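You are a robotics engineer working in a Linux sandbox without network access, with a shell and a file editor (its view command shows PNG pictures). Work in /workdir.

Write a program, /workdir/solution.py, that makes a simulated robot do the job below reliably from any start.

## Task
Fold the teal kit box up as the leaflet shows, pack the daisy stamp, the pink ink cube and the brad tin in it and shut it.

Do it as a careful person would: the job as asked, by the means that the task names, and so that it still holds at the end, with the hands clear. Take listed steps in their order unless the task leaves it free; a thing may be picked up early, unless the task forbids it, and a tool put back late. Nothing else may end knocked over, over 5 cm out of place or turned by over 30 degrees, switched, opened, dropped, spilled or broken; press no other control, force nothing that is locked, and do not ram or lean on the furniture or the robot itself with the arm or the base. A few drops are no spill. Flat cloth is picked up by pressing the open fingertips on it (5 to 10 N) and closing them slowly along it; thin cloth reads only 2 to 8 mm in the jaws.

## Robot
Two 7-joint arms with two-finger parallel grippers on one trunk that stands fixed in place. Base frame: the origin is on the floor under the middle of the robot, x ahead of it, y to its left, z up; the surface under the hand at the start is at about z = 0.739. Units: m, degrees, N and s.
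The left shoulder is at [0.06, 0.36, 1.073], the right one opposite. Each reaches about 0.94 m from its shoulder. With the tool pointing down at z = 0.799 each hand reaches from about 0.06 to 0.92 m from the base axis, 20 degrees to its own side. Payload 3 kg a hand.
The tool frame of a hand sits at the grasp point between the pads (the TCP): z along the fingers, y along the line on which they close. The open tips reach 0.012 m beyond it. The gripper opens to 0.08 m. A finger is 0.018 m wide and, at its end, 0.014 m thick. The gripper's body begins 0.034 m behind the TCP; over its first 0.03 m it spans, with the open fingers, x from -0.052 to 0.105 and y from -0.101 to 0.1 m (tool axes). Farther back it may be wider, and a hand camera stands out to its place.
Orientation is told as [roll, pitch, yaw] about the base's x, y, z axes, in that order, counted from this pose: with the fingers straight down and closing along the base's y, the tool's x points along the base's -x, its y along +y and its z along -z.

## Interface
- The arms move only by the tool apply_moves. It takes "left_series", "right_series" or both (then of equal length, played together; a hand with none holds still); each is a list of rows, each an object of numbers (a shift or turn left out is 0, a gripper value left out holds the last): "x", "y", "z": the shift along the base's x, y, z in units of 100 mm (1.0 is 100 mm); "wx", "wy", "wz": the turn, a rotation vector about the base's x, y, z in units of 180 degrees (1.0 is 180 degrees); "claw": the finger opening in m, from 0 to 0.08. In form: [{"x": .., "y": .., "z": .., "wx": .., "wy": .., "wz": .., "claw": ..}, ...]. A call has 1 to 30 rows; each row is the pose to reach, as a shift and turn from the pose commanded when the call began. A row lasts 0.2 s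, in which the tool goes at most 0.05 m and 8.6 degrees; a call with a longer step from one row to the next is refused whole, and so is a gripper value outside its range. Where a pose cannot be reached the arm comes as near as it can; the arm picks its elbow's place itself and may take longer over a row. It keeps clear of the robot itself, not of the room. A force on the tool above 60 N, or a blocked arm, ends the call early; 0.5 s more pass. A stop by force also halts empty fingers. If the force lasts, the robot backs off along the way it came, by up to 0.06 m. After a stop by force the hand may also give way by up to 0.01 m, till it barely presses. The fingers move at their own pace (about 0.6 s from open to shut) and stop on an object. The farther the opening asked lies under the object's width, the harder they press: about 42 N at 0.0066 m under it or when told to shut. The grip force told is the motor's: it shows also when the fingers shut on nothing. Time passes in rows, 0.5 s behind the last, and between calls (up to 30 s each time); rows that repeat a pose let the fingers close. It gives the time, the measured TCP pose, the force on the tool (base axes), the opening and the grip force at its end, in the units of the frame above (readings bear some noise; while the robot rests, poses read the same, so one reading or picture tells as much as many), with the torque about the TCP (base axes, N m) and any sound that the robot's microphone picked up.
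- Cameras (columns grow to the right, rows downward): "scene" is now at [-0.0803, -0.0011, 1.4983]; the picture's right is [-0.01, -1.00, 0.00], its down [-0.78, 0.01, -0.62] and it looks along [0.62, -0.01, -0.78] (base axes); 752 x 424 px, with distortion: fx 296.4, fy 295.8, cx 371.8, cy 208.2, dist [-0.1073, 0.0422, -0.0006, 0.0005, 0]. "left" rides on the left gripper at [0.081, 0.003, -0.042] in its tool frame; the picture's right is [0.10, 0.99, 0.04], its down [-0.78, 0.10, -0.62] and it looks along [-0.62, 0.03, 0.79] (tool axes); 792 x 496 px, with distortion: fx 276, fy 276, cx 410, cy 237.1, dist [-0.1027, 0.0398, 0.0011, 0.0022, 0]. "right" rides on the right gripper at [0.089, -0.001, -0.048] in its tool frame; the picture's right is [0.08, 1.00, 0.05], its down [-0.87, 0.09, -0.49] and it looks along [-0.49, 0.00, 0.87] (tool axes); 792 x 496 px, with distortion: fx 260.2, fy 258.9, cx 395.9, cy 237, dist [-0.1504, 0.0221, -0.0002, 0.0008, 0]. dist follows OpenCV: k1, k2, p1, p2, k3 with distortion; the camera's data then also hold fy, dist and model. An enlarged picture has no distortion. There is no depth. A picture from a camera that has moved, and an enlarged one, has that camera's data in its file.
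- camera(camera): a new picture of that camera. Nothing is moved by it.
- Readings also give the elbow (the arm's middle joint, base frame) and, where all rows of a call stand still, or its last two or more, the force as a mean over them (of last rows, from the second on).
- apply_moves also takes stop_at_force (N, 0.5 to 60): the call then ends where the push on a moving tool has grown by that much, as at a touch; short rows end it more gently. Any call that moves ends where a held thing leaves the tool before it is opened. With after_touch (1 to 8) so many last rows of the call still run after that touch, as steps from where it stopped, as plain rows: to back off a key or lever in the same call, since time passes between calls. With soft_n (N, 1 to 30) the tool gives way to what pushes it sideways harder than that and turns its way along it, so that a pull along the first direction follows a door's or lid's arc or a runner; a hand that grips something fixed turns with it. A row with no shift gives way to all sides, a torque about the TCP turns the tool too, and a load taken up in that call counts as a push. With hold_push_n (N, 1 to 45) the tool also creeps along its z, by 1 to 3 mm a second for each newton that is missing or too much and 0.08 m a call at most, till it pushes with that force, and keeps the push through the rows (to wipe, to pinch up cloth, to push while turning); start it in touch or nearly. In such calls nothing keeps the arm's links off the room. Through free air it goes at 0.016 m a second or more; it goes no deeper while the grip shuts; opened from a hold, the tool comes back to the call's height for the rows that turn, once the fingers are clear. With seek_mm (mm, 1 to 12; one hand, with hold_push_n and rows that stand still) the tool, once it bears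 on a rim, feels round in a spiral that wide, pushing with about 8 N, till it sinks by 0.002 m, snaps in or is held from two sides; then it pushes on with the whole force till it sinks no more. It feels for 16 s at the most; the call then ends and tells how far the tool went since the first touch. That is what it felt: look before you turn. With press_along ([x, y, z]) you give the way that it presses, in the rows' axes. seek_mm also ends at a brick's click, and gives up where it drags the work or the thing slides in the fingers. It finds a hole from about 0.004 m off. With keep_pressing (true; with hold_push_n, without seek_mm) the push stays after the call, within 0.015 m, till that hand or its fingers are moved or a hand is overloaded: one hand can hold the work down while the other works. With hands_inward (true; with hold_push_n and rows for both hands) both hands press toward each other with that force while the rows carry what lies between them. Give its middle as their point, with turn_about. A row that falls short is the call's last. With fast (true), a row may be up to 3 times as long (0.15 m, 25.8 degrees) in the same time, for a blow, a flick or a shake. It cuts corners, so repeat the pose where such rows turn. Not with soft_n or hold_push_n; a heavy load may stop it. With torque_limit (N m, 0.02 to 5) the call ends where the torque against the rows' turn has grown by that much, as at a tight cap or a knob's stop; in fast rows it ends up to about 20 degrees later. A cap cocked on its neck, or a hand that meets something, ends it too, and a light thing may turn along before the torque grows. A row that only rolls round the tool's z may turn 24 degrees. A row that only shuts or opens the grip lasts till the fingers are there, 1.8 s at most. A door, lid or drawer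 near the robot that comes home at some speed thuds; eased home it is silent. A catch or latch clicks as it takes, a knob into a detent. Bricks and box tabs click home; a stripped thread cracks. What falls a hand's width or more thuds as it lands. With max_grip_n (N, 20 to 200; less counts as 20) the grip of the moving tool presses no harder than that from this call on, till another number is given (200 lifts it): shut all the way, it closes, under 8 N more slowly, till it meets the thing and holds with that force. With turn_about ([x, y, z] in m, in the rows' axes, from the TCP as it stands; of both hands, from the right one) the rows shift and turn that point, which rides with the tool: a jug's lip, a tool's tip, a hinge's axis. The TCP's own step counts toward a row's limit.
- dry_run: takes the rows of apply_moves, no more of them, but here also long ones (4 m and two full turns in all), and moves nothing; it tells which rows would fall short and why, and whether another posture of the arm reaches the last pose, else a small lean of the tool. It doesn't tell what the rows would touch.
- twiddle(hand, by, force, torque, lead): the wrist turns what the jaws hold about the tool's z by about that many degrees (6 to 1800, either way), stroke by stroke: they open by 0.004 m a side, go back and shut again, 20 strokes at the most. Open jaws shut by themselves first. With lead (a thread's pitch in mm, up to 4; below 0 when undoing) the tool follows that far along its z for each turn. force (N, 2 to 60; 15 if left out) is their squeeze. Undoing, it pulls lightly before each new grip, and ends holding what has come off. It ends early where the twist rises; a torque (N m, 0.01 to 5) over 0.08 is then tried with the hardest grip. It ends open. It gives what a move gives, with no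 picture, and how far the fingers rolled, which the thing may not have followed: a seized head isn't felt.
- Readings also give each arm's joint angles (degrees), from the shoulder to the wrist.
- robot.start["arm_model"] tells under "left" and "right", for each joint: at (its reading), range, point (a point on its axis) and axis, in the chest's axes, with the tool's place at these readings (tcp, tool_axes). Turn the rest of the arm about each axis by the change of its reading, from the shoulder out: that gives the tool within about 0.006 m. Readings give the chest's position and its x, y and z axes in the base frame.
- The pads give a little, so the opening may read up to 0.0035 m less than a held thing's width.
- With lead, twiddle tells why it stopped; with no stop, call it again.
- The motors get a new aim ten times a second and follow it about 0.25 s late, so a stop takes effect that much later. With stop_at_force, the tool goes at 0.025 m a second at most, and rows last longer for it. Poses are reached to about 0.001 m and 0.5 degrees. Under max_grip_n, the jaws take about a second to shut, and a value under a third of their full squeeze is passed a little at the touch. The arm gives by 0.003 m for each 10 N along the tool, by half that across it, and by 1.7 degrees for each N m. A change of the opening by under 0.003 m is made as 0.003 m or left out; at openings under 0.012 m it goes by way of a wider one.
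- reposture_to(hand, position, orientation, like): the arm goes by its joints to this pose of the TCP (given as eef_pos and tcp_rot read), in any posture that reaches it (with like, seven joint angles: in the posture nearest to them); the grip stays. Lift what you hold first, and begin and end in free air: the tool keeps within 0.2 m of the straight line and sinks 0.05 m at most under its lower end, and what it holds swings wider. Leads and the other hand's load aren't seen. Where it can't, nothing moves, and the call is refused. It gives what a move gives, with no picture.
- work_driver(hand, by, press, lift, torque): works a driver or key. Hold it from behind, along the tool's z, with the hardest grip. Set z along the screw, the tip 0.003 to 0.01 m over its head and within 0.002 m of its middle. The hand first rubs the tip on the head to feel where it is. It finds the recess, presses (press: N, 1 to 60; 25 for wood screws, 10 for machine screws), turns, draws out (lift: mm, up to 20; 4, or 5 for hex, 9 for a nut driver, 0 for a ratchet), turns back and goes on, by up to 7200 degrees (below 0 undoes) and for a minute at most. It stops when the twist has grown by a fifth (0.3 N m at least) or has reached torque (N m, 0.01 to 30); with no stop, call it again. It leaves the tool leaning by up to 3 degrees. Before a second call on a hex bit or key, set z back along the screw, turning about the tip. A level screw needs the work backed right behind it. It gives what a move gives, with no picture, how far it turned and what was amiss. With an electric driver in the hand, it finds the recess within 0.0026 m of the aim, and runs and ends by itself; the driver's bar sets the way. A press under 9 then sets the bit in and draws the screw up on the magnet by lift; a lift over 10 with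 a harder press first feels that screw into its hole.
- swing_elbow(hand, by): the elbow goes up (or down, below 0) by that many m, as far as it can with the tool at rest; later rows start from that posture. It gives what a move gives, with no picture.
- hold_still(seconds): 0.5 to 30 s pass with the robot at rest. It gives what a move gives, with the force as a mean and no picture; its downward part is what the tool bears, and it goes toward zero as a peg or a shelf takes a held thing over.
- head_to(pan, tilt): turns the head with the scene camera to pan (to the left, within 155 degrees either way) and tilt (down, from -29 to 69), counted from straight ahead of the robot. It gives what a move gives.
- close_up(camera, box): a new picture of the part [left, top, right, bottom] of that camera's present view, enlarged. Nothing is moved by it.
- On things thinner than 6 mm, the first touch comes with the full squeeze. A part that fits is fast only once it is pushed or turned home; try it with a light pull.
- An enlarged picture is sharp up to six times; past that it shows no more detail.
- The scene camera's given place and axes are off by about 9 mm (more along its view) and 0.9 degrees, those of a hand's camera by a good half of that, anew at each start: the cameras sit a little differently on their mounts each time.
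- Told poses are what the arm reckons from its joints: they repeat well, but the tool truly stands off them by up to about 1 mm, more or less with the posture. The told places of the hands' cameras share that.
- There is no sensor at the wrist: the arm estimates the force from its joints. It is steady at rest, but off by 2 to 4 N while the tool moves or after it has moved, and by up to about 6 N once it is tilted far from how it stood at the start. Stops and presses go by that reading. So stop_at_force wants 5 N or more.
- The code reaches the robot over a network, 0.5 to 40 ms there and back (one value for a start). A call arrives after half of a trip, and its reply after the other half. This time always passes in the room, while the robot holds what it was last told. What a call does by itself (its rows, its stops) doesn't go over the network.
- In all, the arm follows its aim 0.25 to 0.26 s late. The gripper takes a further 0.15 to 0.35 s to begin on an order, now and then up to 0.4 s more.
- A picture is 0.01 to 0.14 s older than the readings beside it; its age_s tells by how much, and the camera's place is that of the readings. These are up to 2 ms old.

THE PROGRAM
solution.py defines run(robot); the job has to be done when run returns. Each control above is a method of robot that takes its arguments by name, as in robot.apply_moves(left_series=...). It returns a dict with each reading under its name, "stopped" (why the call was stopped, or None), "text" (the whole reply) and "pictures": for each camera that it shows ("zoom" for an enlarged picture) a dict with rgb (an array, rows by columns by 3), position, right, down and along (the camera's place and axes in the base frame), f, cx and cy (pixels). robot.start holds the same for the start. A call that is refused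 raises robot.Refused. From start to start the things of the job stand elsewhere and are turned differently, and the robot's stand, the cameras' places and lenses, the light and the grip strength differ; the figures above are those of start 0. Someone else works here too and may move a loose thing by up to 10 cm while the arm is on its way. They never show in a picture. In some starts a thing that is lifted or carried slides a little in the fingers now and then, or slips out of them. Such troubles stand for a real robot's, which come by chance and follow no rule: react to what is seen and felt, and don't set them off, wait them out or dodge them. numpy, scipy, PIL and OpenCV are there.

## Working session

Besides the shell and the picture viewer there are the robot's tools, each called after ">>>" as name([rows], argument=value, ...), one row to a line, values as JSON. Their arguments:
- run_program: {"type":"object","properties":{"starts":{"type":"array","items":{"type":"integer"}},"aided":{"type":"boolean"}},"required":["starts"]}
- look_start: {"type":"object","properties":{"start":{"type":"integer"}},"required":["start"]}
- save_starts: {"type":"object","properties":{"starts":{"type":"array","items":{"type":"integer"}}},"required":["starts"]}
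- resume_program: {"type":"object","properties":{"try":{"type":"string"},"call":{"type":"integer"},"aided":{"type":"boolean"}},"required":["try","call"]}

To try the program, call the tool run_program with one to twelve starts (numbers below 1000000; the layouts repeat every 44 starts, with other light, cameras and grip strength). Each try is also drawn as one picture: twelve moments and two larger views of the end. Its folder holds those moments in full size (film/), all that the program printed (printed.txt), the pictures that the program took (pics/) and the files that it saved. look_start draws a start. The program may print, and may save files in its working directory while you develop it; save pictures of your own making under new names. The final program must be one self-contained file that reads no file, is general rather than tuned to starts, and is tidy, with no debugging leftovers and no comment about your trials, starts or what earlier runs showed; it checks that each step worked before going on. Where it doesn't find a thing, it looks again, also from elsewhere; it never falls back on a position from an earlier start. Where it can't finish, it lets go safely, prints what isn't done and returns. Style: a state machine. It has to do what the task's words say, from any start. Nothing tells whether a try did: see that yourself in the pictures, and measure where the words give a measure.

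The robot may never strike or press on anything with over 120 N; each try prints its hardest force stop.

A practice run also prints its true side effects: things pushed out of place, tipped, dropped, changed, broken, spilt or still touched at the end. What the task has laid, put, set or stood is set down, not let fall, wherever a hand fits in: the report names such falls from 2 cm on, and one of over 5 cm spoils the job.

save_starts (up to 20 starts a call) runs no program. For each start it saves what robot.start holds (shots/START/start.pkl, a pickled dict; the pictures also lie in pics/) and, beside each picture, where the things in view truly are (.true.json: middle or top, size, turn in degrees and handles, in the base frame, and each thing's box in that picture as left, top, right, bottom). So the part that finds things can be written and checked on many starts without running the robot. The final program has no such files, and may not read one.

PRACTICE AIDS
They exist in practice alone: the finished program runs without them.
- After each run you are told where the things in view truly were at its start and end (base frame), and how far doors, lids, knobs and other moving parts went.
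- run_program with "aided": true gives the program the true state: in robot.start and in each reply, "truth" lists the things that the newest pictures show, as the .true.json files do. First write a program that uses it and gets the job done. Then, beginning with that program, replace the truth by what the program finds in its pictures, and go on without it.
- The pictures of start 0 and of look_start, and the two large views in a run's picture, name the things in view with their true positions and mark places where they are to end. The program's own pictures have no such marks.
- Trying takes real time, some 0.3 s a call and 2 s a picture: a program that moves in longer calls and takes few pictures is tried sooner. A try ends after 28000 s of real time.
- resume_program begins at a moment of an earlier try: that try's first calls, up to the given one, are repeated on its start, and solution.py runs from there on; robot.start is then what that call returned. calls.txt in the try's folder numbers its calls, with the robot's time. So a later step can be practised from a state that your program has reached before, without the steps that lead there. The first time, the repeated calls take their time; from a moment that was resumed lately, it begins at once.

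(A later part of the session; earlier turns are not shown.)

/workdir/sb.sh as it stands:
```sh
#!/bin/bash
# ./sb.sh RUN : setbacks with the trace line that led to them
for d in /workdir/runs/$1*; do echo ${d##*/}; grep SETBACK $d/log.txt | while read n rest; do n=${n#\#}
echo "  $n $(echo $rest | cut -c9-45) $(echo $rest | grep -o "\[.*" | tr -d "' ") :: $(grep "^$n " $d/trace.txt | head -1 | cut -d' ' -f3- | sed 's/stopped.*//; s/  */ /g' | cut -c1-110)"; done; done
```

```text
truly, at the start (base frame, m): teal kit box middle [0.429, -0.118, 0.744], turned 162.0 degrees; daisy stamp middle [0.516, 0.13, 0.758], turned 42.0 degrees; teal kit box inside top [0.428, -0.119, 0.746], turned 162.0 degrees; pink ink cube middle [0.42, 0.174, 0.759], turned -28.0 degrees; brad tin middle [0.371, 0.236, 0.757], turned -21.0 degrees; kit goods board middle [0.438, 0.184, 0.746], turned -123.0 degrees; teal kit box left back ear middle [0.505, -0.243, 0.744], turned to 0.0 degrees (shut 90.0, open 0.0); teal kit box left side middle [0.535, -0.152, 0.744], turned to 0.0 degrees (shut 90.0, open 0.0); teal kit box inner wall middle [0.475, 0.027, 0.744], turned to 0.0 degrees (shut 90.0, open 0.0); teal kit box left front ear middle [0.564, -0.059, 0.744], turned to -0.0 degrees (shut 90.0, open 0.0); teal kit box left lid wing middle [0.467, -0.33, 0.744], turned to 0.0 degrees (shut 90.0, open 0.0); teal kit box wall top middle [0.466, 0.0, 0.744], turned to -0.0 degrees (shut 90.0, open 0.0); teal kit box back wall middle [0.399, -0.21, 0.744], turned to -0.0 degrees (shut 90.0, open 0.0); teal kit box front wall middle [0.458, -0.026, 0.744], turned to -0.0 degrees (shut 90.0, open 0.0); kit box leaflet middle [0.904, -0.012, 0.875], turned -91.0 degrees; teal kit box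 right front ear middle [0.352, 0.009, 0.744], turned to -0.0 degrees (shut 90.0, open 0.0)
truly, at the end (base frame, m): teal kit box middle [0.477, -0.075, 0.744], turned -180.0 degrees; kit goods board middle [0.438, 0.184, 0.746], turned -123.0 degrees; teal kit box back wall middle [0.477, -0.147, 0.769], turned to 87.4 degrees (shut 90.0, open 0.0); teal kit box lid middle [0.477, -0.082, 0.792], turned to 93.2 degrees (shut 90.0, open 0.0)
truly, parts that move: teal kit box left back ear turns from 90 (shut) to 0 (open) degrees: 0 at the start, -3.4 to 146.2 on the way, 89.4 at the end; teal kit box left side turns from 90 (shut) to 0 (open) degrees: 0 at the start, 0 to 136.2 on the way, 89.3 at the end; teal kit box inner wall turns from 90 (shut) to 0 (open) degrees: 0 at the start, -1.6 to 108.2 on the way, 87.9 at the end; teal kit box left front ear turns from 90 (shut) to 0 (open) degrees: -0 at the start, -3.4 to 147.5 on the way, 89.6 at the end; teal kit box left lid wing turns from 90 (shut) to 0 (open) degrees: 0 at the start, 0 to 149.4 on the way, 87.9 at the end; teal kit box wall top turns from 90 (shut) to 0 (open) degrees: -0 at the start, -0 to 97.9 on the way, 91.3 at the end; teal kit box back wall turns from 90 (shut) to 0 (open) degrees: -0 at the start, -2 to 90.5 on the way, 87.4 at the end; teal kit box front wall turns from 90 (shut) to 0 (open) degrees: -0 at the start, -0.8 to 90.6 on the way, 89.4 at the end
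The box is folded, packed and shut.

start 483840: the program ran to its end; ended at 1104 s after 603 calls; force stops 0; side effects: none; picture: runs/060_start483840/film.png
truly, at the start (base frame, m): teal kit box middle [0.525, -0.2, 0.749], turned 107.0 degrees; daisy stamp middle [0.528, 0.17, 0.763], turned -19.0 degrees; teal kit box inside top [0.523, -0.201, 0.75], turned 107.0 degrees; pink ink cube middle [0.468, 0.142, 0.762], turned 151.0 degrees; brad tin middle [0.401, 0.128, 0.763], turned 62.0 degrees; kit goods board middle [0.459, 0.16, 0.75], turned -74.0 degrees; teal kit box left side middle [0.558, -0.306, 0.749], turned to -0.0 degrees (shut 90.0, open 0.0); teal kit box left front ear middle [0.651, -0.277, 0.749], turned to -0.0 degrees (shut 90.0, open 0.0); teal kit box front wall middle [0.616, -0.172, 0.749], turned to -0.0 degrees (shut 90.0, open 0.0); teal kit box left back ear middle [0.466, -0.335, 0.749], turned to 0.0 degrees (shut 90.0, open 0.0); teal kit box wall top middle [0.643, -0.163, 0.749], turned to -0.0 degrees (shut 90.0, open 0.0); teal kit box inner wall middle [0.669, -0.155, 0.749], turned to -0.0 degrees (shut 90.0, open 0.0); teal kit box back wall middle [0.433, -0.229, 0.749], turned to -0.0 degrees (shut 90.0, open 0.0); teal kit box right front ear middle [0.585, -0.065, 0.749], turned to -0.0 degrees (shut 90.0, open 0.0); teal kit box right side middle [0.491, -0.094, 0.749], turned to 0.0 degrees (shut 90.0, open 0.0); teal kit box left lid wing middle [0.373, -0.353, 0.749], turned to 0.0 degrees (shut 90.0, open 0.0)
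truly, at the end (base frame, m): teal kit box middle [0.476, -0.105, 0.749], turned -180.0 degrees; teal kit box back wall middle [0.476, -0.177, 0.773], turned to 87.4 degrees (shut 90.0, open 0.0); kit goods board middle [0.459, 0.16, 0.75], turned -74.0 degrees; teal kit box lid middle [0.476, -0.112, 0.797], turned to 93.1 degrees (shut 90.0, open 0.0); teal kit box left lid wing middle [0.559, -0.109, 0.779], turned to 88.8 degrees (shut 90.0, open 0.0); teal kit box right lid wing middle [0.394, -0.109, 0.778], turned to 88.4 degrees (shut 90.0, open 0.0); teal kit box left side middle [0.563, -0.104, 0.773], turned to 89.3 degrees (shut 90.0, open 0.0); teal kit box right side middle [0.389, -0.105, 0.773], turned to 89.3 degrees (shut 90.0, open 0.0)
truly, parts that move: teal kit box left side turns from 90 (shut) to 0 (open) degrees: -0 at the start, -0 to 136.1 on the way, 89.3 at the end; teal kit box left front ear turns from 90 (shut) to 0 (open) degrees: -0 at the start, -3.4 to 144.2 on the way, 89.6 at the end; teal kit box front wall turns from 90 (shut) to 0 (open) degrees: -0 at the start, -1.2 to 90.6 on the way, 89.4 at the end; teal kit box left back ear turns from 90 (shut) to 0 (open) degrees: 0 at the start, -3.4 to 147.2 on the way, 89.4 at the end; teal kit box wall top turns from 90 (shut) to 0 (open) degrees: -0 at the start, -0 to 97.7 on the way, 90.6 at the end; teal kit box inner wall turns from 90 (shut) to 0 (open) degrees: -0 at the start, -1.6 to 108 on the way, 88.5 at the end; teal kit box back wall turns from 90 (shut) to 0 (open) degrees: -0 at the start, -1.2 to 90.5 on the way, 87.4 at the end; teal kit box right front ear turns from 90 (shut) to 0 (open) degrees: -0 at the start, -4.6 to 145.8 on the way, 89.6 at the end
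The box is folded, packed and shut.

start 63773: the program ran to its end; ended at 1043 s after 569 calls; force stops 0; side effects: none; picture: runs/060_start63773/film.png
truly, at the start (base frame, m): teal kit box middle [0.505, -0.032, 0.751], turned -88.0 degrees; daisy stamp middle [0.418, 0.217, 0.765], turned -20.0 degrees; teal kit box inside top [0.507, -0.032, 0.752], turned -88.0 degrees; pink ink cube middle [0.412, 0.287, 0.766], turned 36.0 degrees; brad tin middle [0.438, 0.399, 0.765], turned 20.0 degrees; teal kit box lid middle [0.692, -0.025, 0.751], turned to 0.0 degrees (shut 90.0, open 0.0); teal kit box left lid wing middle [0.691, 0.076, 0.751], turned to 0.0 degrees (shut 90.0, open 0.0); teal kit box back wall middle [0.601, -0.028, 0.751], turned to -0.0 degrees (shut 90.0, open 0.0); teal kit box left back ear middle [0.596, 0.083, 0.751], turned to 0.0 degrees (shut 90.0, open 0.0); teal kit box lid flap middle [0.779, -0.021, 0.751], turned to 0.0 degrees (shut 90.0, open 0.0); teal kit box right lid wing middle [0.699, -0.125, 0.751], turned to 0.0 degrees (shut 90.0, open 0.0); teal kit box right back ear middle [0.605, -0.139, 0.751], turned to 0.0 degrees (shut 90.0, open 0.0); kit box leaflet middle [0.921, -0.001, 0.882], turned -78.0 degrees; teal kit box left side middle [0.5, 0.079, 0.751], turned to -0.0 degrees (shut 90.0, open 0.0); teal kit box right side middle [0.51, -0.143, 0.751], turned to 0.0 degrees (shut 90.0, open 0.0); kit goods board middle [0.423, 0.299, 0.752], turned 165.0 degrees
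truly, at the end (base frame, m): teal kit box middle [0.475, -0.03, 0.751], turned -180.0 degrees; kit goods board middle [0.423, 0.299, 0.752], turned 165.0 degrees; teal kit box back wall middle [0.475, -0.103, 0.776], turned to 87.4 degrees (shut 90.0, open 0.0)
truly, parts that move: teal kit box lid turns from 90 (shut) to 0 (open) degrees: 0 at the start, -0.7 to 93 on the way, 93 at the end; teal kit box left lid wing turns from 90 (shut) to 0 (open) degrees: 0 at the start, 0 to 150.1 on the way, 88.4 at the end; teal kit box back wall turns from 90 (shut) to 0 (open) degrees: -0 at the start, -1.9 to 90.5 on the way, 87.4 at the end; teal kit box left back ear turns from 90 (shut) to 0 (open) degrees: 0 at the start, -5.5 to 146.2 on the way, 89.4 at the end; teal kit box lid flap turns from 90 (shut) to 0 (open) degrees: 0 at the start, 0 to 104.9 on the way, 86.7 at the end; teal kit box right lid wing turns from 90 (shut) to 0 (open) degrees: 0 at the start, 0 to 149.5 on the way, 88.2 at the end; teal kit box right back ear turns from 90 (shut) to 0 (open) degrees: 0 at the start, -3.7 to 145.6 on the way, 89.4 at the end; teal kit box left side turns from 90 (shut) to 0 (open) degrees: -0 at the start, -0 to 137.2 on the way, 89.3 at the end
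Setback in the state act: the fingers did not close squarely on the pink ink cube
The box is folded, packed and shut.

start 137298: the program ran to its end; ended at 1070 s after 577 calls; force stops 1, the hardest at 60 N; side effects: none; picture: runs/060_start137298/film.png
truly, at the start (base frame, m): teal kit box middle [0.525, -0.168, 0.749], turned -126.0 degrees; daisy stamp middle [0.422, 0.119, 0.763], turned 0.0 degrees; teal kit box inside top [0.526, -0.169, 0.75], turned -126.0 degrees; pink ink cube middle [0.493, 0.132, 0.764], turned 53.0 degrees; brad tin middle [0.559, 0.184, 0.762], turned 141.0 degrees; teal kit box back wall middle [0.603, -0.224, 0.749], turned to -0.0 degrees (shut 90.0, open 0.0); teal kit box right back ear middle [0.538, -0.314, 0.749], turned to 0.0 degrees (shut 90.0, open 0.0); teal kit box lid middle [0.677, -0.277, 0.749], turned to 0.0 degrees (shut 90.0, open 0.0); teal kit box right lid wing middle [0.621, -0.36, 0.749], turned to 0.0 degrees (shut 90.0, open 0.0); teal kit box left back ear middle [0.667, -0.133, 0.749], turned to 0.0 degrees (shut 90.0, open 0.0); teal kit box right side middle [0.46, -0.258, 0.749], turned to 0.0 degrees (shut 90.0, open 0.0); teal kit box left lid wing middle [0.738, -0.197, 0.749], turned to 0.0 degrees (shut 90.0, open 0.0); teal kit box left side middle [0.59, -0.077, 0.749], turned to -0.0 degrees (shut 90.0, open 0.0); teal kit box lid flap middle [0.748, -0.327, 0.749], turned to 0.0 degrees (shut 90.0, open 0.0); teal kit box front wall middle [0.447, -0.112, 0.749], turned to -0.0 degrees (shut 90.0, open 0.0); teal kit box right front ear middle [0.381, -0.201, 0.749], turned to -0.0 degrees (shut 90.0, open 0.0)
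truly, at the end (base frame, m): teal kit box middle [0.478, -0.074, 0.749], turned -180.0 degrees; teal kit box back wall middle [0.478, -0.147, 0.774], turned to 87.5 degrees (shut 90.0, open 0.0); kit goods board middle [0.501, 0.146, 0.75], turned 108.0 degrees; teal kit box lid middle [0.478, -0.081, 0.797], turned to 93.4 degrees (shut 90.0, open 0.0)
truly, parts that move: teal kit box back wall turns from 90 (shut) to 0 (open) degrees: -0 at the start, -1.5 to 90.5 on the way, 87.5 at the end; teal kit box right back ear turns from 90 (shut) to 0 (open) degrees: 0 at the start, -2.8 to 147.4 on the way, 89.4 at the end; teal kit box lid turns from 90 (shut) to 0 (open) degrees: 0 at the start, -0.8 to 93.4 on the way, 93.4 at the end; teal kit box right lid wing turns from 90 (shut) to 0 (open) degrees: 0 at the start, 0 to 150 on the way, 88.3 at the end; teal kit box left back ear turns from 90 (shut) to 0 (open) degrees: 0 at the start, -5.1 to 146.7 on the way, 89.4 at the end; teal kit box right side turns from 90 (shut) to 0 (open) degrees: 0 at the start, 0 to 135.9 on the way, 89.4 at the end; teal kit box left lid wing turns from 90 (shut) to 0 (open) degrees: 0 at the start, 0 to 149.8 on the way, 88.3 at the end; teal kit box left side turns from 90 (shut) to 0 (open) degrees: -0 at the start, -0 to 137 on the way, 89.4 at the end
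Setback in the state act: stopped in row 14 (left hand): the force on the tool passed its limit at 60 N (the readings are from after the stop); the commanded pose is now the measured one
The box is folded, packed and shut.

start 964370: the program ran to its end; ended at 1155 s after 635 calls; force stops 1, the hardest at 64 N; side effects: none; picture: runs/060_start964370/film.png
truly, at the start (base frame, m): teal kit box middle [0.445, -0.274, 0.742], turned 172.0 degrees; daisy stamp middle [0.298, 0.026, 0.756], turned -104.0 degrees; teal kit box inside top [0.445, -0.276, 0.743], turned 172.0 degrees; pink ink cube middle [0.353, 0.013, 0.755], turned 123.0 degrees; brad tin middle [0.43, -0.041, 0.755], turned -111.0 degrees; teal kit box back wall middle [0.431, -0.369, 0.742], turned to -0.0 degrees (shut 90.0, open 0.0); teal kit box left back ear middle [0.541, -0.385, 0.742], turned to 0.0 degrees (shut 90.0, open 0.0); teal kit box left lid wing middle [0.517, -0.477, 0.742], turned to 0.0 degrees (shut 90.0, open 0.0); teal kit box lid middle [0.418, -0.459, 0.742], turned to 0.0 degrees (shut 90.0, open 0.0); teal kit box left side middle [0.555, -0.29, 0.742], turned to -0.0 degrees (shut 90.0, open 0.0); teal kit box lid flap middle [0.405, -0.545, 0.742], turned to 0.0 degrees (shut 90.0, open 0.0); teal kit box right lid wing middle [0.318, -0.448, 0.742], turned to 0.0 degrees (shut 90.0, open 0.0); teal kit box right back ear middle [0.322, -0.353, 0.742], turned to 0.0 degrees (shut 90.0, open 0.0); teal kit box inner wall middle [0.467, -0.124, 0.742], turned to -0.0 degrees (shut 90.0, open 0.0); kit goods board middle [0.358, 0.0, 0.743], turned 76.0 degrees; teal kit box wall top middle [0.463, -0.151, 0.742], turned to -0.0 degrees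 (shut 90.0, open 0.0)
truly, at the end (base frame, m): teal kit box middle [0.492, -0.183, 0.742], turned 175.0 degrees; teal kit box back wall middle [0.485, -0.256, 0.766], turned to 87.4 degrees (shut 90.0, open 0.0); teal kit box lid middle [0.491, -0.19, 0.79], turned to 93.4 degrees (shut 90.0, open 0.0); teal kit box left lid wing middle [0.574, -0.195, 0.771], turned to 88.2 degrees (shut 90.0, open 0.0); teal kit box right lid wing middle [0.409, -0.18, 0.771], turned to 87.9 degrees (shut 90.0, open 0.0); teal kit box left side middle [0.578, -0.191, 0.766], turned to 89.4 degrees (shut 90.0, open 0.0); teal kit box right side middle [0.405, -0.176, 0.766], turned to 89.4 degrees (shut 90.0, open 0.0); teal kit box wall top middle [0.498, -0.115, 0.791], turned to 92.1 degrees (shut 90.0, open 0.0); teal kit box lid flap middle [0.497, -0.123, 0.768], turned to 86.2 degrees (shut 90.0, open 0.0); teal kit box inner wall middle [0.497, -0.119, 0.766], turned to 87.1 degrees (shut 90.0, open 0.0); teal kit box front wall middle [0.498, -0.112, 0.766], turned to 89.4 degrees (shut 90.0, open 0.0); teal kit box right front ear middle [0.44, -0.11, 0.766], turned to 89.6 degrees (shut 90.0, open 0.0)
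truly, parts that move: teal kit box back wall turns from 90 (shut) to 0 (open) degrees: -0 at the start, -1.9 to 90.5 on the way, 87.4 at the end; teal kit box left back ear turns from 90 (shut) to 0 (open) degrees: 0 at the start, -2.1 to 146.7 on the way, 89.4 at the end; teal kit box left lid wing turns from 90 (shut) to 0 (open) degrees: 0 at the start, 0 to 152 on the way, 88.2 at the end; teal kit box lid turns from 90 (shut) to 0 (open) degrees: 0 at the start, -1.1 to 93.4 on the way, 93.4 at the end; teal kit box left side turns from 90 (shut) to 0 (open) degrees: -0 at the start, -0 to 135.4 on the way, 89.4 at the end; teal kit box lid flap turns from 90 (shut) to 0 (open) degrees: 0 at the start, 0 to 101.7 on the way, 86.2 at the end; teal kit box right lid wing turns from 90 (shut) to 0 (open) degrees: 0 at the start, 0 to 149.4 on the way, 87.9 at the end; teal kit box right back ear turns from 90 (shut) to 0 (open) degrees: 0 at the start, -3.2 to 148.3 on the way, 89.4 at the end
Setback in the state act: stopped in row 21 (right hand): the force on the tool passed its limit at 64 N (the readings are from after the stop); the commanded pose is now the measured one
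The box is folded, packed and shut.
```

```bash
cd /workdir && ls src runs | tail -40 && cat b.sh && ./sb.sh 060
```

```text
056_start337349
056_start438567
056_start544608
056_start610801
056_start687347
056_start758833
056_start786929
056_start811470
056_start895739
056_start946021
057_start20972
058_start20972
059_start377630
059_start53532
059_start610801
059_start687347
060_start137298
060_start226605
060_start335512
060_start387340
060_start413030
060_start448184
060_start483840
060_start63773
060_start678011
060_start701505
060_start837675
060_start964370

src:
a_base.py
b_card.py
c_arms.py
d_vision.py
e_room.py
f_goods.py
g_bench.py
h_job.py
i_pack.py
j_run.py
#!/bin/bash
# ./b.sh            final build;   ./b.sh dev "OPT=dict(...)" [RUN STATE-NAME]   build with dev hook
cd /workdir; cat src/*.py > solution.py
if [ "$1" = dev ]; then
python3 - >> solution.py <<F
import glob,pickle,base64,sys
print("""OPT=dict($2)""")
blob=None
if "$3":
    d=glob.glob('runs/$3*')[0]; L=[l.split('|') for l in open(d+'/states.txt') if "$4" in l.split('|')[1]]
    n,name,blob=L[0]; print('resume',d,'call',n,name,file=sys.stderr); blob=blob.strip()
print('BLOB=',repr(blob))
F
cat dev/hook.py >> solution.py; fi
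python3 -c "
import ast,builtins,sys
src=open('solution.py').read(); t=ast.parse(src)
d={n.id for n in ast.walk(t) if isinstance(n,ast.Name) and not isinstance(n.ctx,ast.Load)}|{n.name for n in ast.walk(t) if isinstance(n,(ast.FunctionDef,ast.ClassDef,ast.ExceptHandler))}|{n.arg for n in ast.walk(t) if isinstance(n,ast.arg)}|{(a.asname or a.name) for n in ast.walk(t) if isinstance(n,(ast.Import,ast.ImportFrom)) for a in n.names}|set(dir(builtins))
u={n.id for n in ast.walk(t) if isinstance(n,ast.Name)}-d
if u: print('UNDEFINED',u)
"
060_start137298
  111 stopped in row 14 (left hand): the fo [raise_side:1261,crease:1248,catch_edge:1204] ::  R(147.1,-0.1,12.8)F(0,-0,1)g0 | box(-3,1,0) 
060_start226605
060_start335512
  79 stopped in row 4 (right hand): the fo [raise_side:1261,crease:1249,go:1721] ::  L(-146.3,1.0,12.2)F(-0,-1,0)g0 | box(3,1,0) 
060_start387340
060_start413030
  518 the pink ink cube slipped out of the  [pack:1528,set_down:1516] ::  L(0.5,0.2,79.9)F(1,-0,1)g0 | 
  568 the brad tin slipped out of the finge [pack:1528,set_down:1516] ::  L(52.4,-0.8,80.5)F(2,1,1)g0 | 
060_start448184
060_start483840
060_start63773
  475 the fingers did not close squarely on [pack:1526,pick:1507] ::  L(60.4,-319.2,26.7)F(-1,1,2)g0 | 
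060_start678011
060_start701505
060_start837675
060_start964370
  114 stopped in row 21 (right hand): the f [raise_side:1260,slide_blank:1097,steer:1113] ::  L(-98.1,-33.3,16.3)F(-0,0,1)g0 R(92.6,-11.4,16.3)F(4,-1,2)g10 | box(-4,-16,6) 
```

```bash
cd /workdir && wc -l src/*.py && cat src/h_job.py
```

```text
  104 src/a_base.py
   90 src/b_card.py
  257 src/c_arms.py
  234 src/d_vision.py
  140 src/e_room.py
   61 src/f_goods.py
  256 src/g_bench.py
  277 src/h_job.py
  116 src/i_pack.py
   69 src/j_run.py
 1604 total
# ---------------------------------------------------------------------------------------------- folding

SIDES_SITE = Site((-120, -100, -80), {hand: [(s * 130, 190), (s * 190, 0), (s * 74, -118)] for hand, s in SIDE.items()},
                  FLOOR + mirrored([(165, 0), (100, 230)]), mirrored([(175, 0)]))
FRONT_SITE = Site((-200, -175, -145), {"left": [(-52, -220), (-105, -110), (-52, -57)], "right": [(0, 180), (115, 0)]},
                  FLOOR + [(0, 140), (-52, -200)], [(-52, -210), (-52, -245)])
BACK_SITE = Site((-150, -135, -110), {"right": [(0, -68), (0, 300)]}, FLOOR + [(0, 200)], [(0, 400)])
LID_SITE = Site((-130, -105, -60), {"left": [(-80, 200), (-170, 212)], "right": [(170, 212), (45, 350), (0, -68)]},
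                mirrored([(150, 212), (45, 320), (60, 0)]), mirrored([(162, 212), (45, 335)]) + [(45, 385)])
PACK_SITE = Site((-195, -183, -180), {"left": mirrored([(55, 0)]), "right": [(55, 300), (55, 200)]},
                 mirrored([(110, -100), (110, 100)]), [(0, 470), (0, -100)])
SPREAD = 34.0


def rising(angle):
    """The way that starts along the box's y and is turned up by the angle."""
    return np.array([0, cosd(angle), sind(angle)])


def front_grasp(tilt=0.0):
    """The grasp on the front wall while the tray is tilted back about the back wall's crease."""
    return compose(pivot(BACK_HINGE, rx(-tilt)), (np.array([0, FRONT_Y, 30.0]), tool(0)))


def front_finger(point, lean=0.0, aside=0.0, inner=False):
    """Puts the outer or the inner edge of the left hand's leading fingertip at a point, in line with the left tab."""
    axes = rx(lean) @ tool(180, aside)
    edge = (-SPREAD / 2 if inner else SPREAD / 2 + FINGER) * np.sign(axes[1, 1])
    return put(np.add(point, (-52, 0, 0)), axes, (5 * (aside > 0), edge, TIP))


def on_inner_wall(front, top, far, off=HALF_CARD):
    """A point on the outside of the inner wall, with the front wall and the wall's top folded by these angles."""
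    return (np.array([0, -71.6, HALF_CARD]) + 49.1 * rising(180 - front) + 6.7 * rising(180 - front - top / 2)
            + far * rising(180 - front - top) + off * rising(270 - front - top))


def on_lid(slope):
    """The open right hand pushes the lid, which rises at the slope; at last its rear finger backs the back wall."""
    wall = np.interp(slope, [30, 45, 90, 125], [30, 40, 70, 90])
    far = np.interp(slope, [90, 128, 152, 180], [122, 85, 70, 73])
    point = BACK_HINGE + WALL * rising(wall) + far * rising(slope) + HALF_CARD * rising(slope - 90)
    if slope < 152:
        lean = np.interp(slope, [40, 90, 128, 152], [25, 42, 42, 38])
    else:
        lean = np.degrees(np.arccos(min((73.6 - point[1]) / 80, 0.96)))
    return put(point, rx(-lean) @ tool(0), (0, np.interp(180 - slope - lean, [-6, 6], [40, 40 + FINGER]), TIP))


def on_flap(slope, fold):
    """The left fingertips on the outside of the flap, folded that far under the lid."""
    point = BACK_HINGE + WALL * UP + LID * rising(slope) + 28 * rising(slope + fold) + 5.5 * rising(slope + fold - 90)
    return put_corner(np.maximum(point, (0, -np.inf, 66)), tool(90, -58), (0, 1, 0))


class Folder(Bench):
    """The folds of the leaflet."""

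    def catch_edge(self, hand, beside):
        """Sets the back of a finger firmly against a flat edge; beside gives its pose by distance and height."""
        self.go(hand, [beside(7, 40), beside(7, 4)], step=25)
        self.go(hand, [beside(5, 0.3), beside(-7, 0.3)], step=1.3)
        if length(self.arms.force(hand)[:2]) < 5:
            raise Setback("the finger did not catch the edge of the card")

    def crease(self, hand, name, along, top, holder, sideways=False):
        """Folds a panel up from the table to the top angle and holds it there, so that the crease sets.

        The back of a finger first catches the panel's edge and lifts it; the finger then goes under it and pushes.
        """
        panel = PANELS[name]
        out = np.cross(UP, np.append(panel.axis, 0))
        hinge = np.append(panel.hinge, 0) + along * np.abs(np.append(panel.axis, 0))
        width = ((panel.outline - hinge) @ out).max()

        def back(far, height, lean=0.0):
            axes = turn(lean * np.cross(UP, out)) @ tool(0 if sideways else -90)
            return put_back(hinge + far * out + height * UP, axes, -out)

        def tip(far, height, lean=12.0):
            if sideways:
                return back(far, height, 0.8 * lean)
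            return put_corner(hinge + far * out + height * UP, tool(bearing(out), lean), -out)

        def arc(angle, far, off):
            return far * cosd(angle) + off * sind(angle), HALF_CARD + far * sind(angle) - off * cosd(angle)

        def lifting(angle, short):
            return back(*arc(angle, width - short, 1.2), np.interp(angle, [0, 25, 70], [0, 3, 15]))

        def pushing(angle):
            lean, depth = np.interp(angle, [90, 130], [12, 26]), np.interp(angle, [50, 100], [8, 11])
            far, height = np.add(arc(angle, width, HALF_CARD), arc(max(angle, 90 - lean), -depth, rounding))
            return tip(far, max(height - HALF_CARD, rounding + 3.5), lean)

        rounding, other = 0 if sideways else 4, HAND[-SIDE[hand]]
        self.arms.reserve(other, [self.world(put(*holder[:2]))])
        self.approach(hand, back(width + 8, 75), 0, [back(width, 0), tip(width, 8), pushing(top), tip(45, 75)])
        self.glance(hand)
        hinge = hinge + UP * self.feel(hand, back(width + 8, 0))
        self.go(hand, back(width + (8 if sideways else 30), 75))
        self.hold(other, *holder)
        self.box["lid"] = 0
        self.glance(hand)
        if self.box[name] < 22:
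            self.catch_edge(hand, lambda off, height: back(width + off, height))
            self.go(hand, [lifting(min(angle, 60), 8.5) for angle in (2, 4, 7, *range(10, 86, 5))])
            self.go(hand, [lifting(48, 6), lifting(36, 2), lifting(28, -4), back(width + 10, 16)])
        self.go(hand, [tip(width + 10, 16), tip(width + 10, rounding + 6), tip(width + 10, rounding + 4)])
        self.go(hand, [tip(width + 5, rounding + 3.5), *map(pushing, np.linspace(18, top, 22))])
        self.arms.wait(8)
        self.go(hand, [*map(pushing, np.linspace(top, 0.45 * top, 10)), tip(45, 75)])
        self.box[name] = 0.6 * top

    def raise_side(self, hand):
        s = SIDE[hand]
        if max(self.box["left side"], self.box["right side"]) < 10:
            self.slide_blank(SIDES_SITE)
        self.crease(hand, f"{hand} side", 0, 138, ((-25 * s, 0, 3), tool(90 + 90 * s, 10), 60))

    def turn_ears(self, hand):
        """Takes each ear of a side between the fingers and turns it far enough round to spring back square."""
        s, ends = SIDE[hand], {-1: f"{hand} front ear", 1: f"{hand} back ear"}
        lean = 90 - self.box[f"{hand} side"]

        def fork(e, angle, up=0):
            axes = ry(s * np.interp(angle, [0, 70, 140], [lean, 5, 0])) @ rz(s * e * angle)
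            fingers = tool(90 - 90 * s - 90 * s * e, np.interp(angle, [20, 70], [10, 0]) * (e < 0))
            return compose((np.array([s * 86.5, e * 68.2, HALF_CARD]), axes), (np.array([0, e * 44, 40 + up]), fingers))

        if abs(wrap(self.box["yaw"] - SIDES_SITE.yaws[1])) > 35:
            self.drag_to(SIDES_SITE)
        self.hold(HAND[-s], (-96 * s, 190, 3), tool(90 + 90 * s, 16), 56, 24)
        for e, name in ends.items():
            start = self.box[name]
            if start < 82:
                self.rise(hand)
                self.approach(hand, fork(e, start, 45), 36, [fork(e, 75), fork(e, 150)])
                self.glance(hand)
                self.go(hand, fork(e, start), step=20)
                self.arms.grip(hand, 5)
                self.go(hand, [fork(e, angle) for angle in np.linspace(start, 150, 24)])
                self.arms.wait(9)
                self.go(hand, [fork(e, angle) for angle in np.linspace(150, 88, 10)])
                self.arms.grip(hand, 30)
                self.go(hand, fork(e, 88, 50))
                self.box[name] = 88

    def lift_front(self):
        """Bends the far end of the front wall up from the table, so that a finger gets under it."""
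        def lifting(front, far):
            return front_finger(on_inner_wall(front, min(20, 2 * front), far, 1.2) + ground * UP, front / 8)

        self.drag_to(FRONT_SITE)
        self.approach("left", front_finger((0, -186, 75)), SPREAD, [front_finger((0, -186, 0))])
        self.glance("left")
        ground = self.feel("left", front_finger((0, -186, 0)))
        self.go("left", front_finger((0, -186, 75)))
        self.hold("right", (0, 135, 3), tool(90, 12), 80)
        self.glance("left")
        self.catch_edge("left", lambda off, height: front_finger((0, -178 - off, ground + height)))
        self.go("left", [lifting(min(front, 30), 42) for front in (0.6, 1.4, *np.arange(2.5, 43, 2.5))])
        self.go("left", [lifting(22, 45), lifting(15, 50), lifting(12, 56), front_finger((0, -188, 25))])
        self.box.update({"front": 2, "top": 9})

    def lock_front(self):
        """Raises the front wall, rolls it over the ears and presses its tabs into the slots.

        Meanwhile the right hand bears on the back ears and draws them together, which brings the sides upright.
        """
        def astride(y, height):
            return put((-50, y, height), tool(180))

        def rolling(front, top, off=HALF_CARD):
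            lean = np.clip((front + top - 140) / 3, 0, 15)
            return front_finger(on_inner_wall(front, top, max(42 - 0.15 * front, 36.5), off), max(lean, 3), lean)

        if self.locked:
            self.arms.clicks = self.box["inner"] = 0
            self.survey("front", "top")
        self.drag_to(FRONT_SITE)
        start, rolled = self.box["front"], self.box["top"] + 12
        inside = [front_finger((0, -74, height), 15, 15, inner=True) for height in (36, 14)]
        self.approach("left", front_finger((0, -188, 75)), SPREAD, [inside[-1], astride(-61, 10)])
        self.glance("left")
        self.hold("right", (0, 77, RIM - 1), tool(90, 10), 80, 20)
        self.arms.press("right", 28, gap=72, rows=6)
        if start < 25:
            self.go("left", [front_finger((0, *yz)) for yz in ((-188, 25), (-188, 8), (-185, 5), (-174, 5))], step=25)
            self.go("left", [rolling(a, max(min(25, 2 * a), 5 + a / 2)) for a in np.linspace(4, 90, 20)])
        else:
            self.go("left", [rolling(start, rolled, off) for off in (40, 15)], step=25)
            self.go("left", [rolling(a, max(rolled, 5 + a / 2)) for a in np.linspace(start, 90, 12)])
        self.go("left", [rolling(90, max(a, rolled)) for a in range(55, 96, 5)])
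        self.go("left", inside, step=2)
        self.rise("right")
        self.go("left", astride(-74 + SPREAD / 2, 18), step=3, swing=4)
        self.go("left", astride(-61, 18), 25)
        self.go("left", astride(-61, 10), step=2)
        for height in (10, 3, 10, 3):
            self.go("left", astride(-66, height), 0, step=1)
            self.arms.grip("left", 0)
            if self.arms.gap("left") < 6:
                raise Setback("the front wall did not come up with the finger")
            if self.arms.gap("left") < 11:
                self.arms.grip("left", 0, force=20)
                for force in (18, 31, 43):
                    if not self.locked:
                        self.arms.press("left", force, rows=7, keep=False)
                self.go("left", astride(-66, 8), step=3)
            self.arms.grip("left", 24)
            if self.locked:
                self.arms.press("left", 30, rows=15, keep=False)
                self.box["front"] = 90
                return
        self.go("left", astride(-50, 25), 60, step=3)
        raise Setback("the tabs did not click into their slots")

    def tilt_tray(self, start, end):
        self.go("right", [shifted(front_grasp(tilt), -0.7 * sind(tilt) * UP) for tilt in np.linspace(start, end, 18)])

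    def raise_back(self):
        """Creases the back wall by standing the tray on it, and leaves the tray tilted, with the lid on the table."""
        places = self.way_to(BACK_SITE)
        self.pinch(front_grasp(), [self.moved(front_grasp(tilt), places[-1]) for tilt in (0, 45, 88)])
        self.steer({"right": front_grasp()}, places)
        self.tilt_tray(0, 88)
        self.arms.wait(8)
        self.tilt_tray(88, 0)
        self.box["back"] = 44
        self.steer({"right": front_grasp()}, self.way_to(LID_SITE))
        self.tilt_tray(0, 44)
        self.box["tipped"] = True
        self.unpinch(front_grasp(44))

    def fold_wing(self, hand):
        s = SIDE[hand]
        self.crease(hand, f"{hand} wing", 212, 153, ((-35 * s, 200, 3), tool(90 + 90 * s, 12), 20))

    def fold_flap(self):
        self.crease("right", "flap", 48, 104, ((-40, 205, 3), tool(180, 12), 20), sideways=True)

    def set_upright(self):
        tilt = self.box["back"] * self.box["tipped"]
        places = self.way_to(PACK_SITE)
        self.pinch(front_grasp(tilt), self.carried(front_grasp(), places))
        self.tilt_tray(tilt, 0)
        self.box["tipped"] = False
        self.steer({"right": front_grasp()}, places)
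        self.unpinch(front_grasp())

    def shut(self):
        """The left hand holds the tray and then tucks the flap in while the right hand brings the lid down."""
        def over_front(y, height):
            return put_corner((0, y, height), tool(90, -58), -UP)

        start, fold = self.box["back"] + self.box["lid"] - 8, min(self.box["flap"], 54) - 16
        self.hold("left", (0, FRONT_Y, RIM), tool(90, -58), 40, 18)
        self.approach("right", shifted(on_lid(start), (0, 35, 60)), 80, [on_lid(slope) for slope in (90, 150, 180)])
        self.go("right", [shifted(on_lid(start), (0, 35, 0)), on_lid(start)], step=20)
        self.go("right", [on_lid(slope) for slope in np.linspace(start, 128, 16)])
        self.go("right", [on_lid(slope) for slope in np.linspace(128, 151, 12)])
        self.go("left", over_front(FRONT_Y, 64), step=3)
        self.go("left", [over_front(-125, 64), shifted(on_flap(151, fold), (0, -45, 8))], step=15)
        self.go("left", [on_flap(151, angle) for angle in np.linspace(fold, 108, 12)], step=6)
        self.arms.move({"right": [self.world(on_lid(slope)) for slope in (153, 156, 159)],
                        "left": [self.world(on_flap(slope, 108)) for slope in (153, 156, 159)]})
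        if self.go("right", [on_lid(slope) for slope in (161, 164, 167, 170)], guard=18):
            self.go("right", on_lid(145), step=5)
            raise Setback("the flap did not go in")
        self.go("left", shifted(on_flap(159, 108), (0, -40, 10)))
        self.go("right", [on_lid(slope) for slope in np.linspace(170, 181, 7)], guard=25)
        self.arms.wait(8)
        self.go("right", shifted(on_lid(180), (0, 15, 80)), step=20)
        self.box.update({"back": 90, "lid": 90, "flap": 90, "left wing": 90, "right wing": 90})
```

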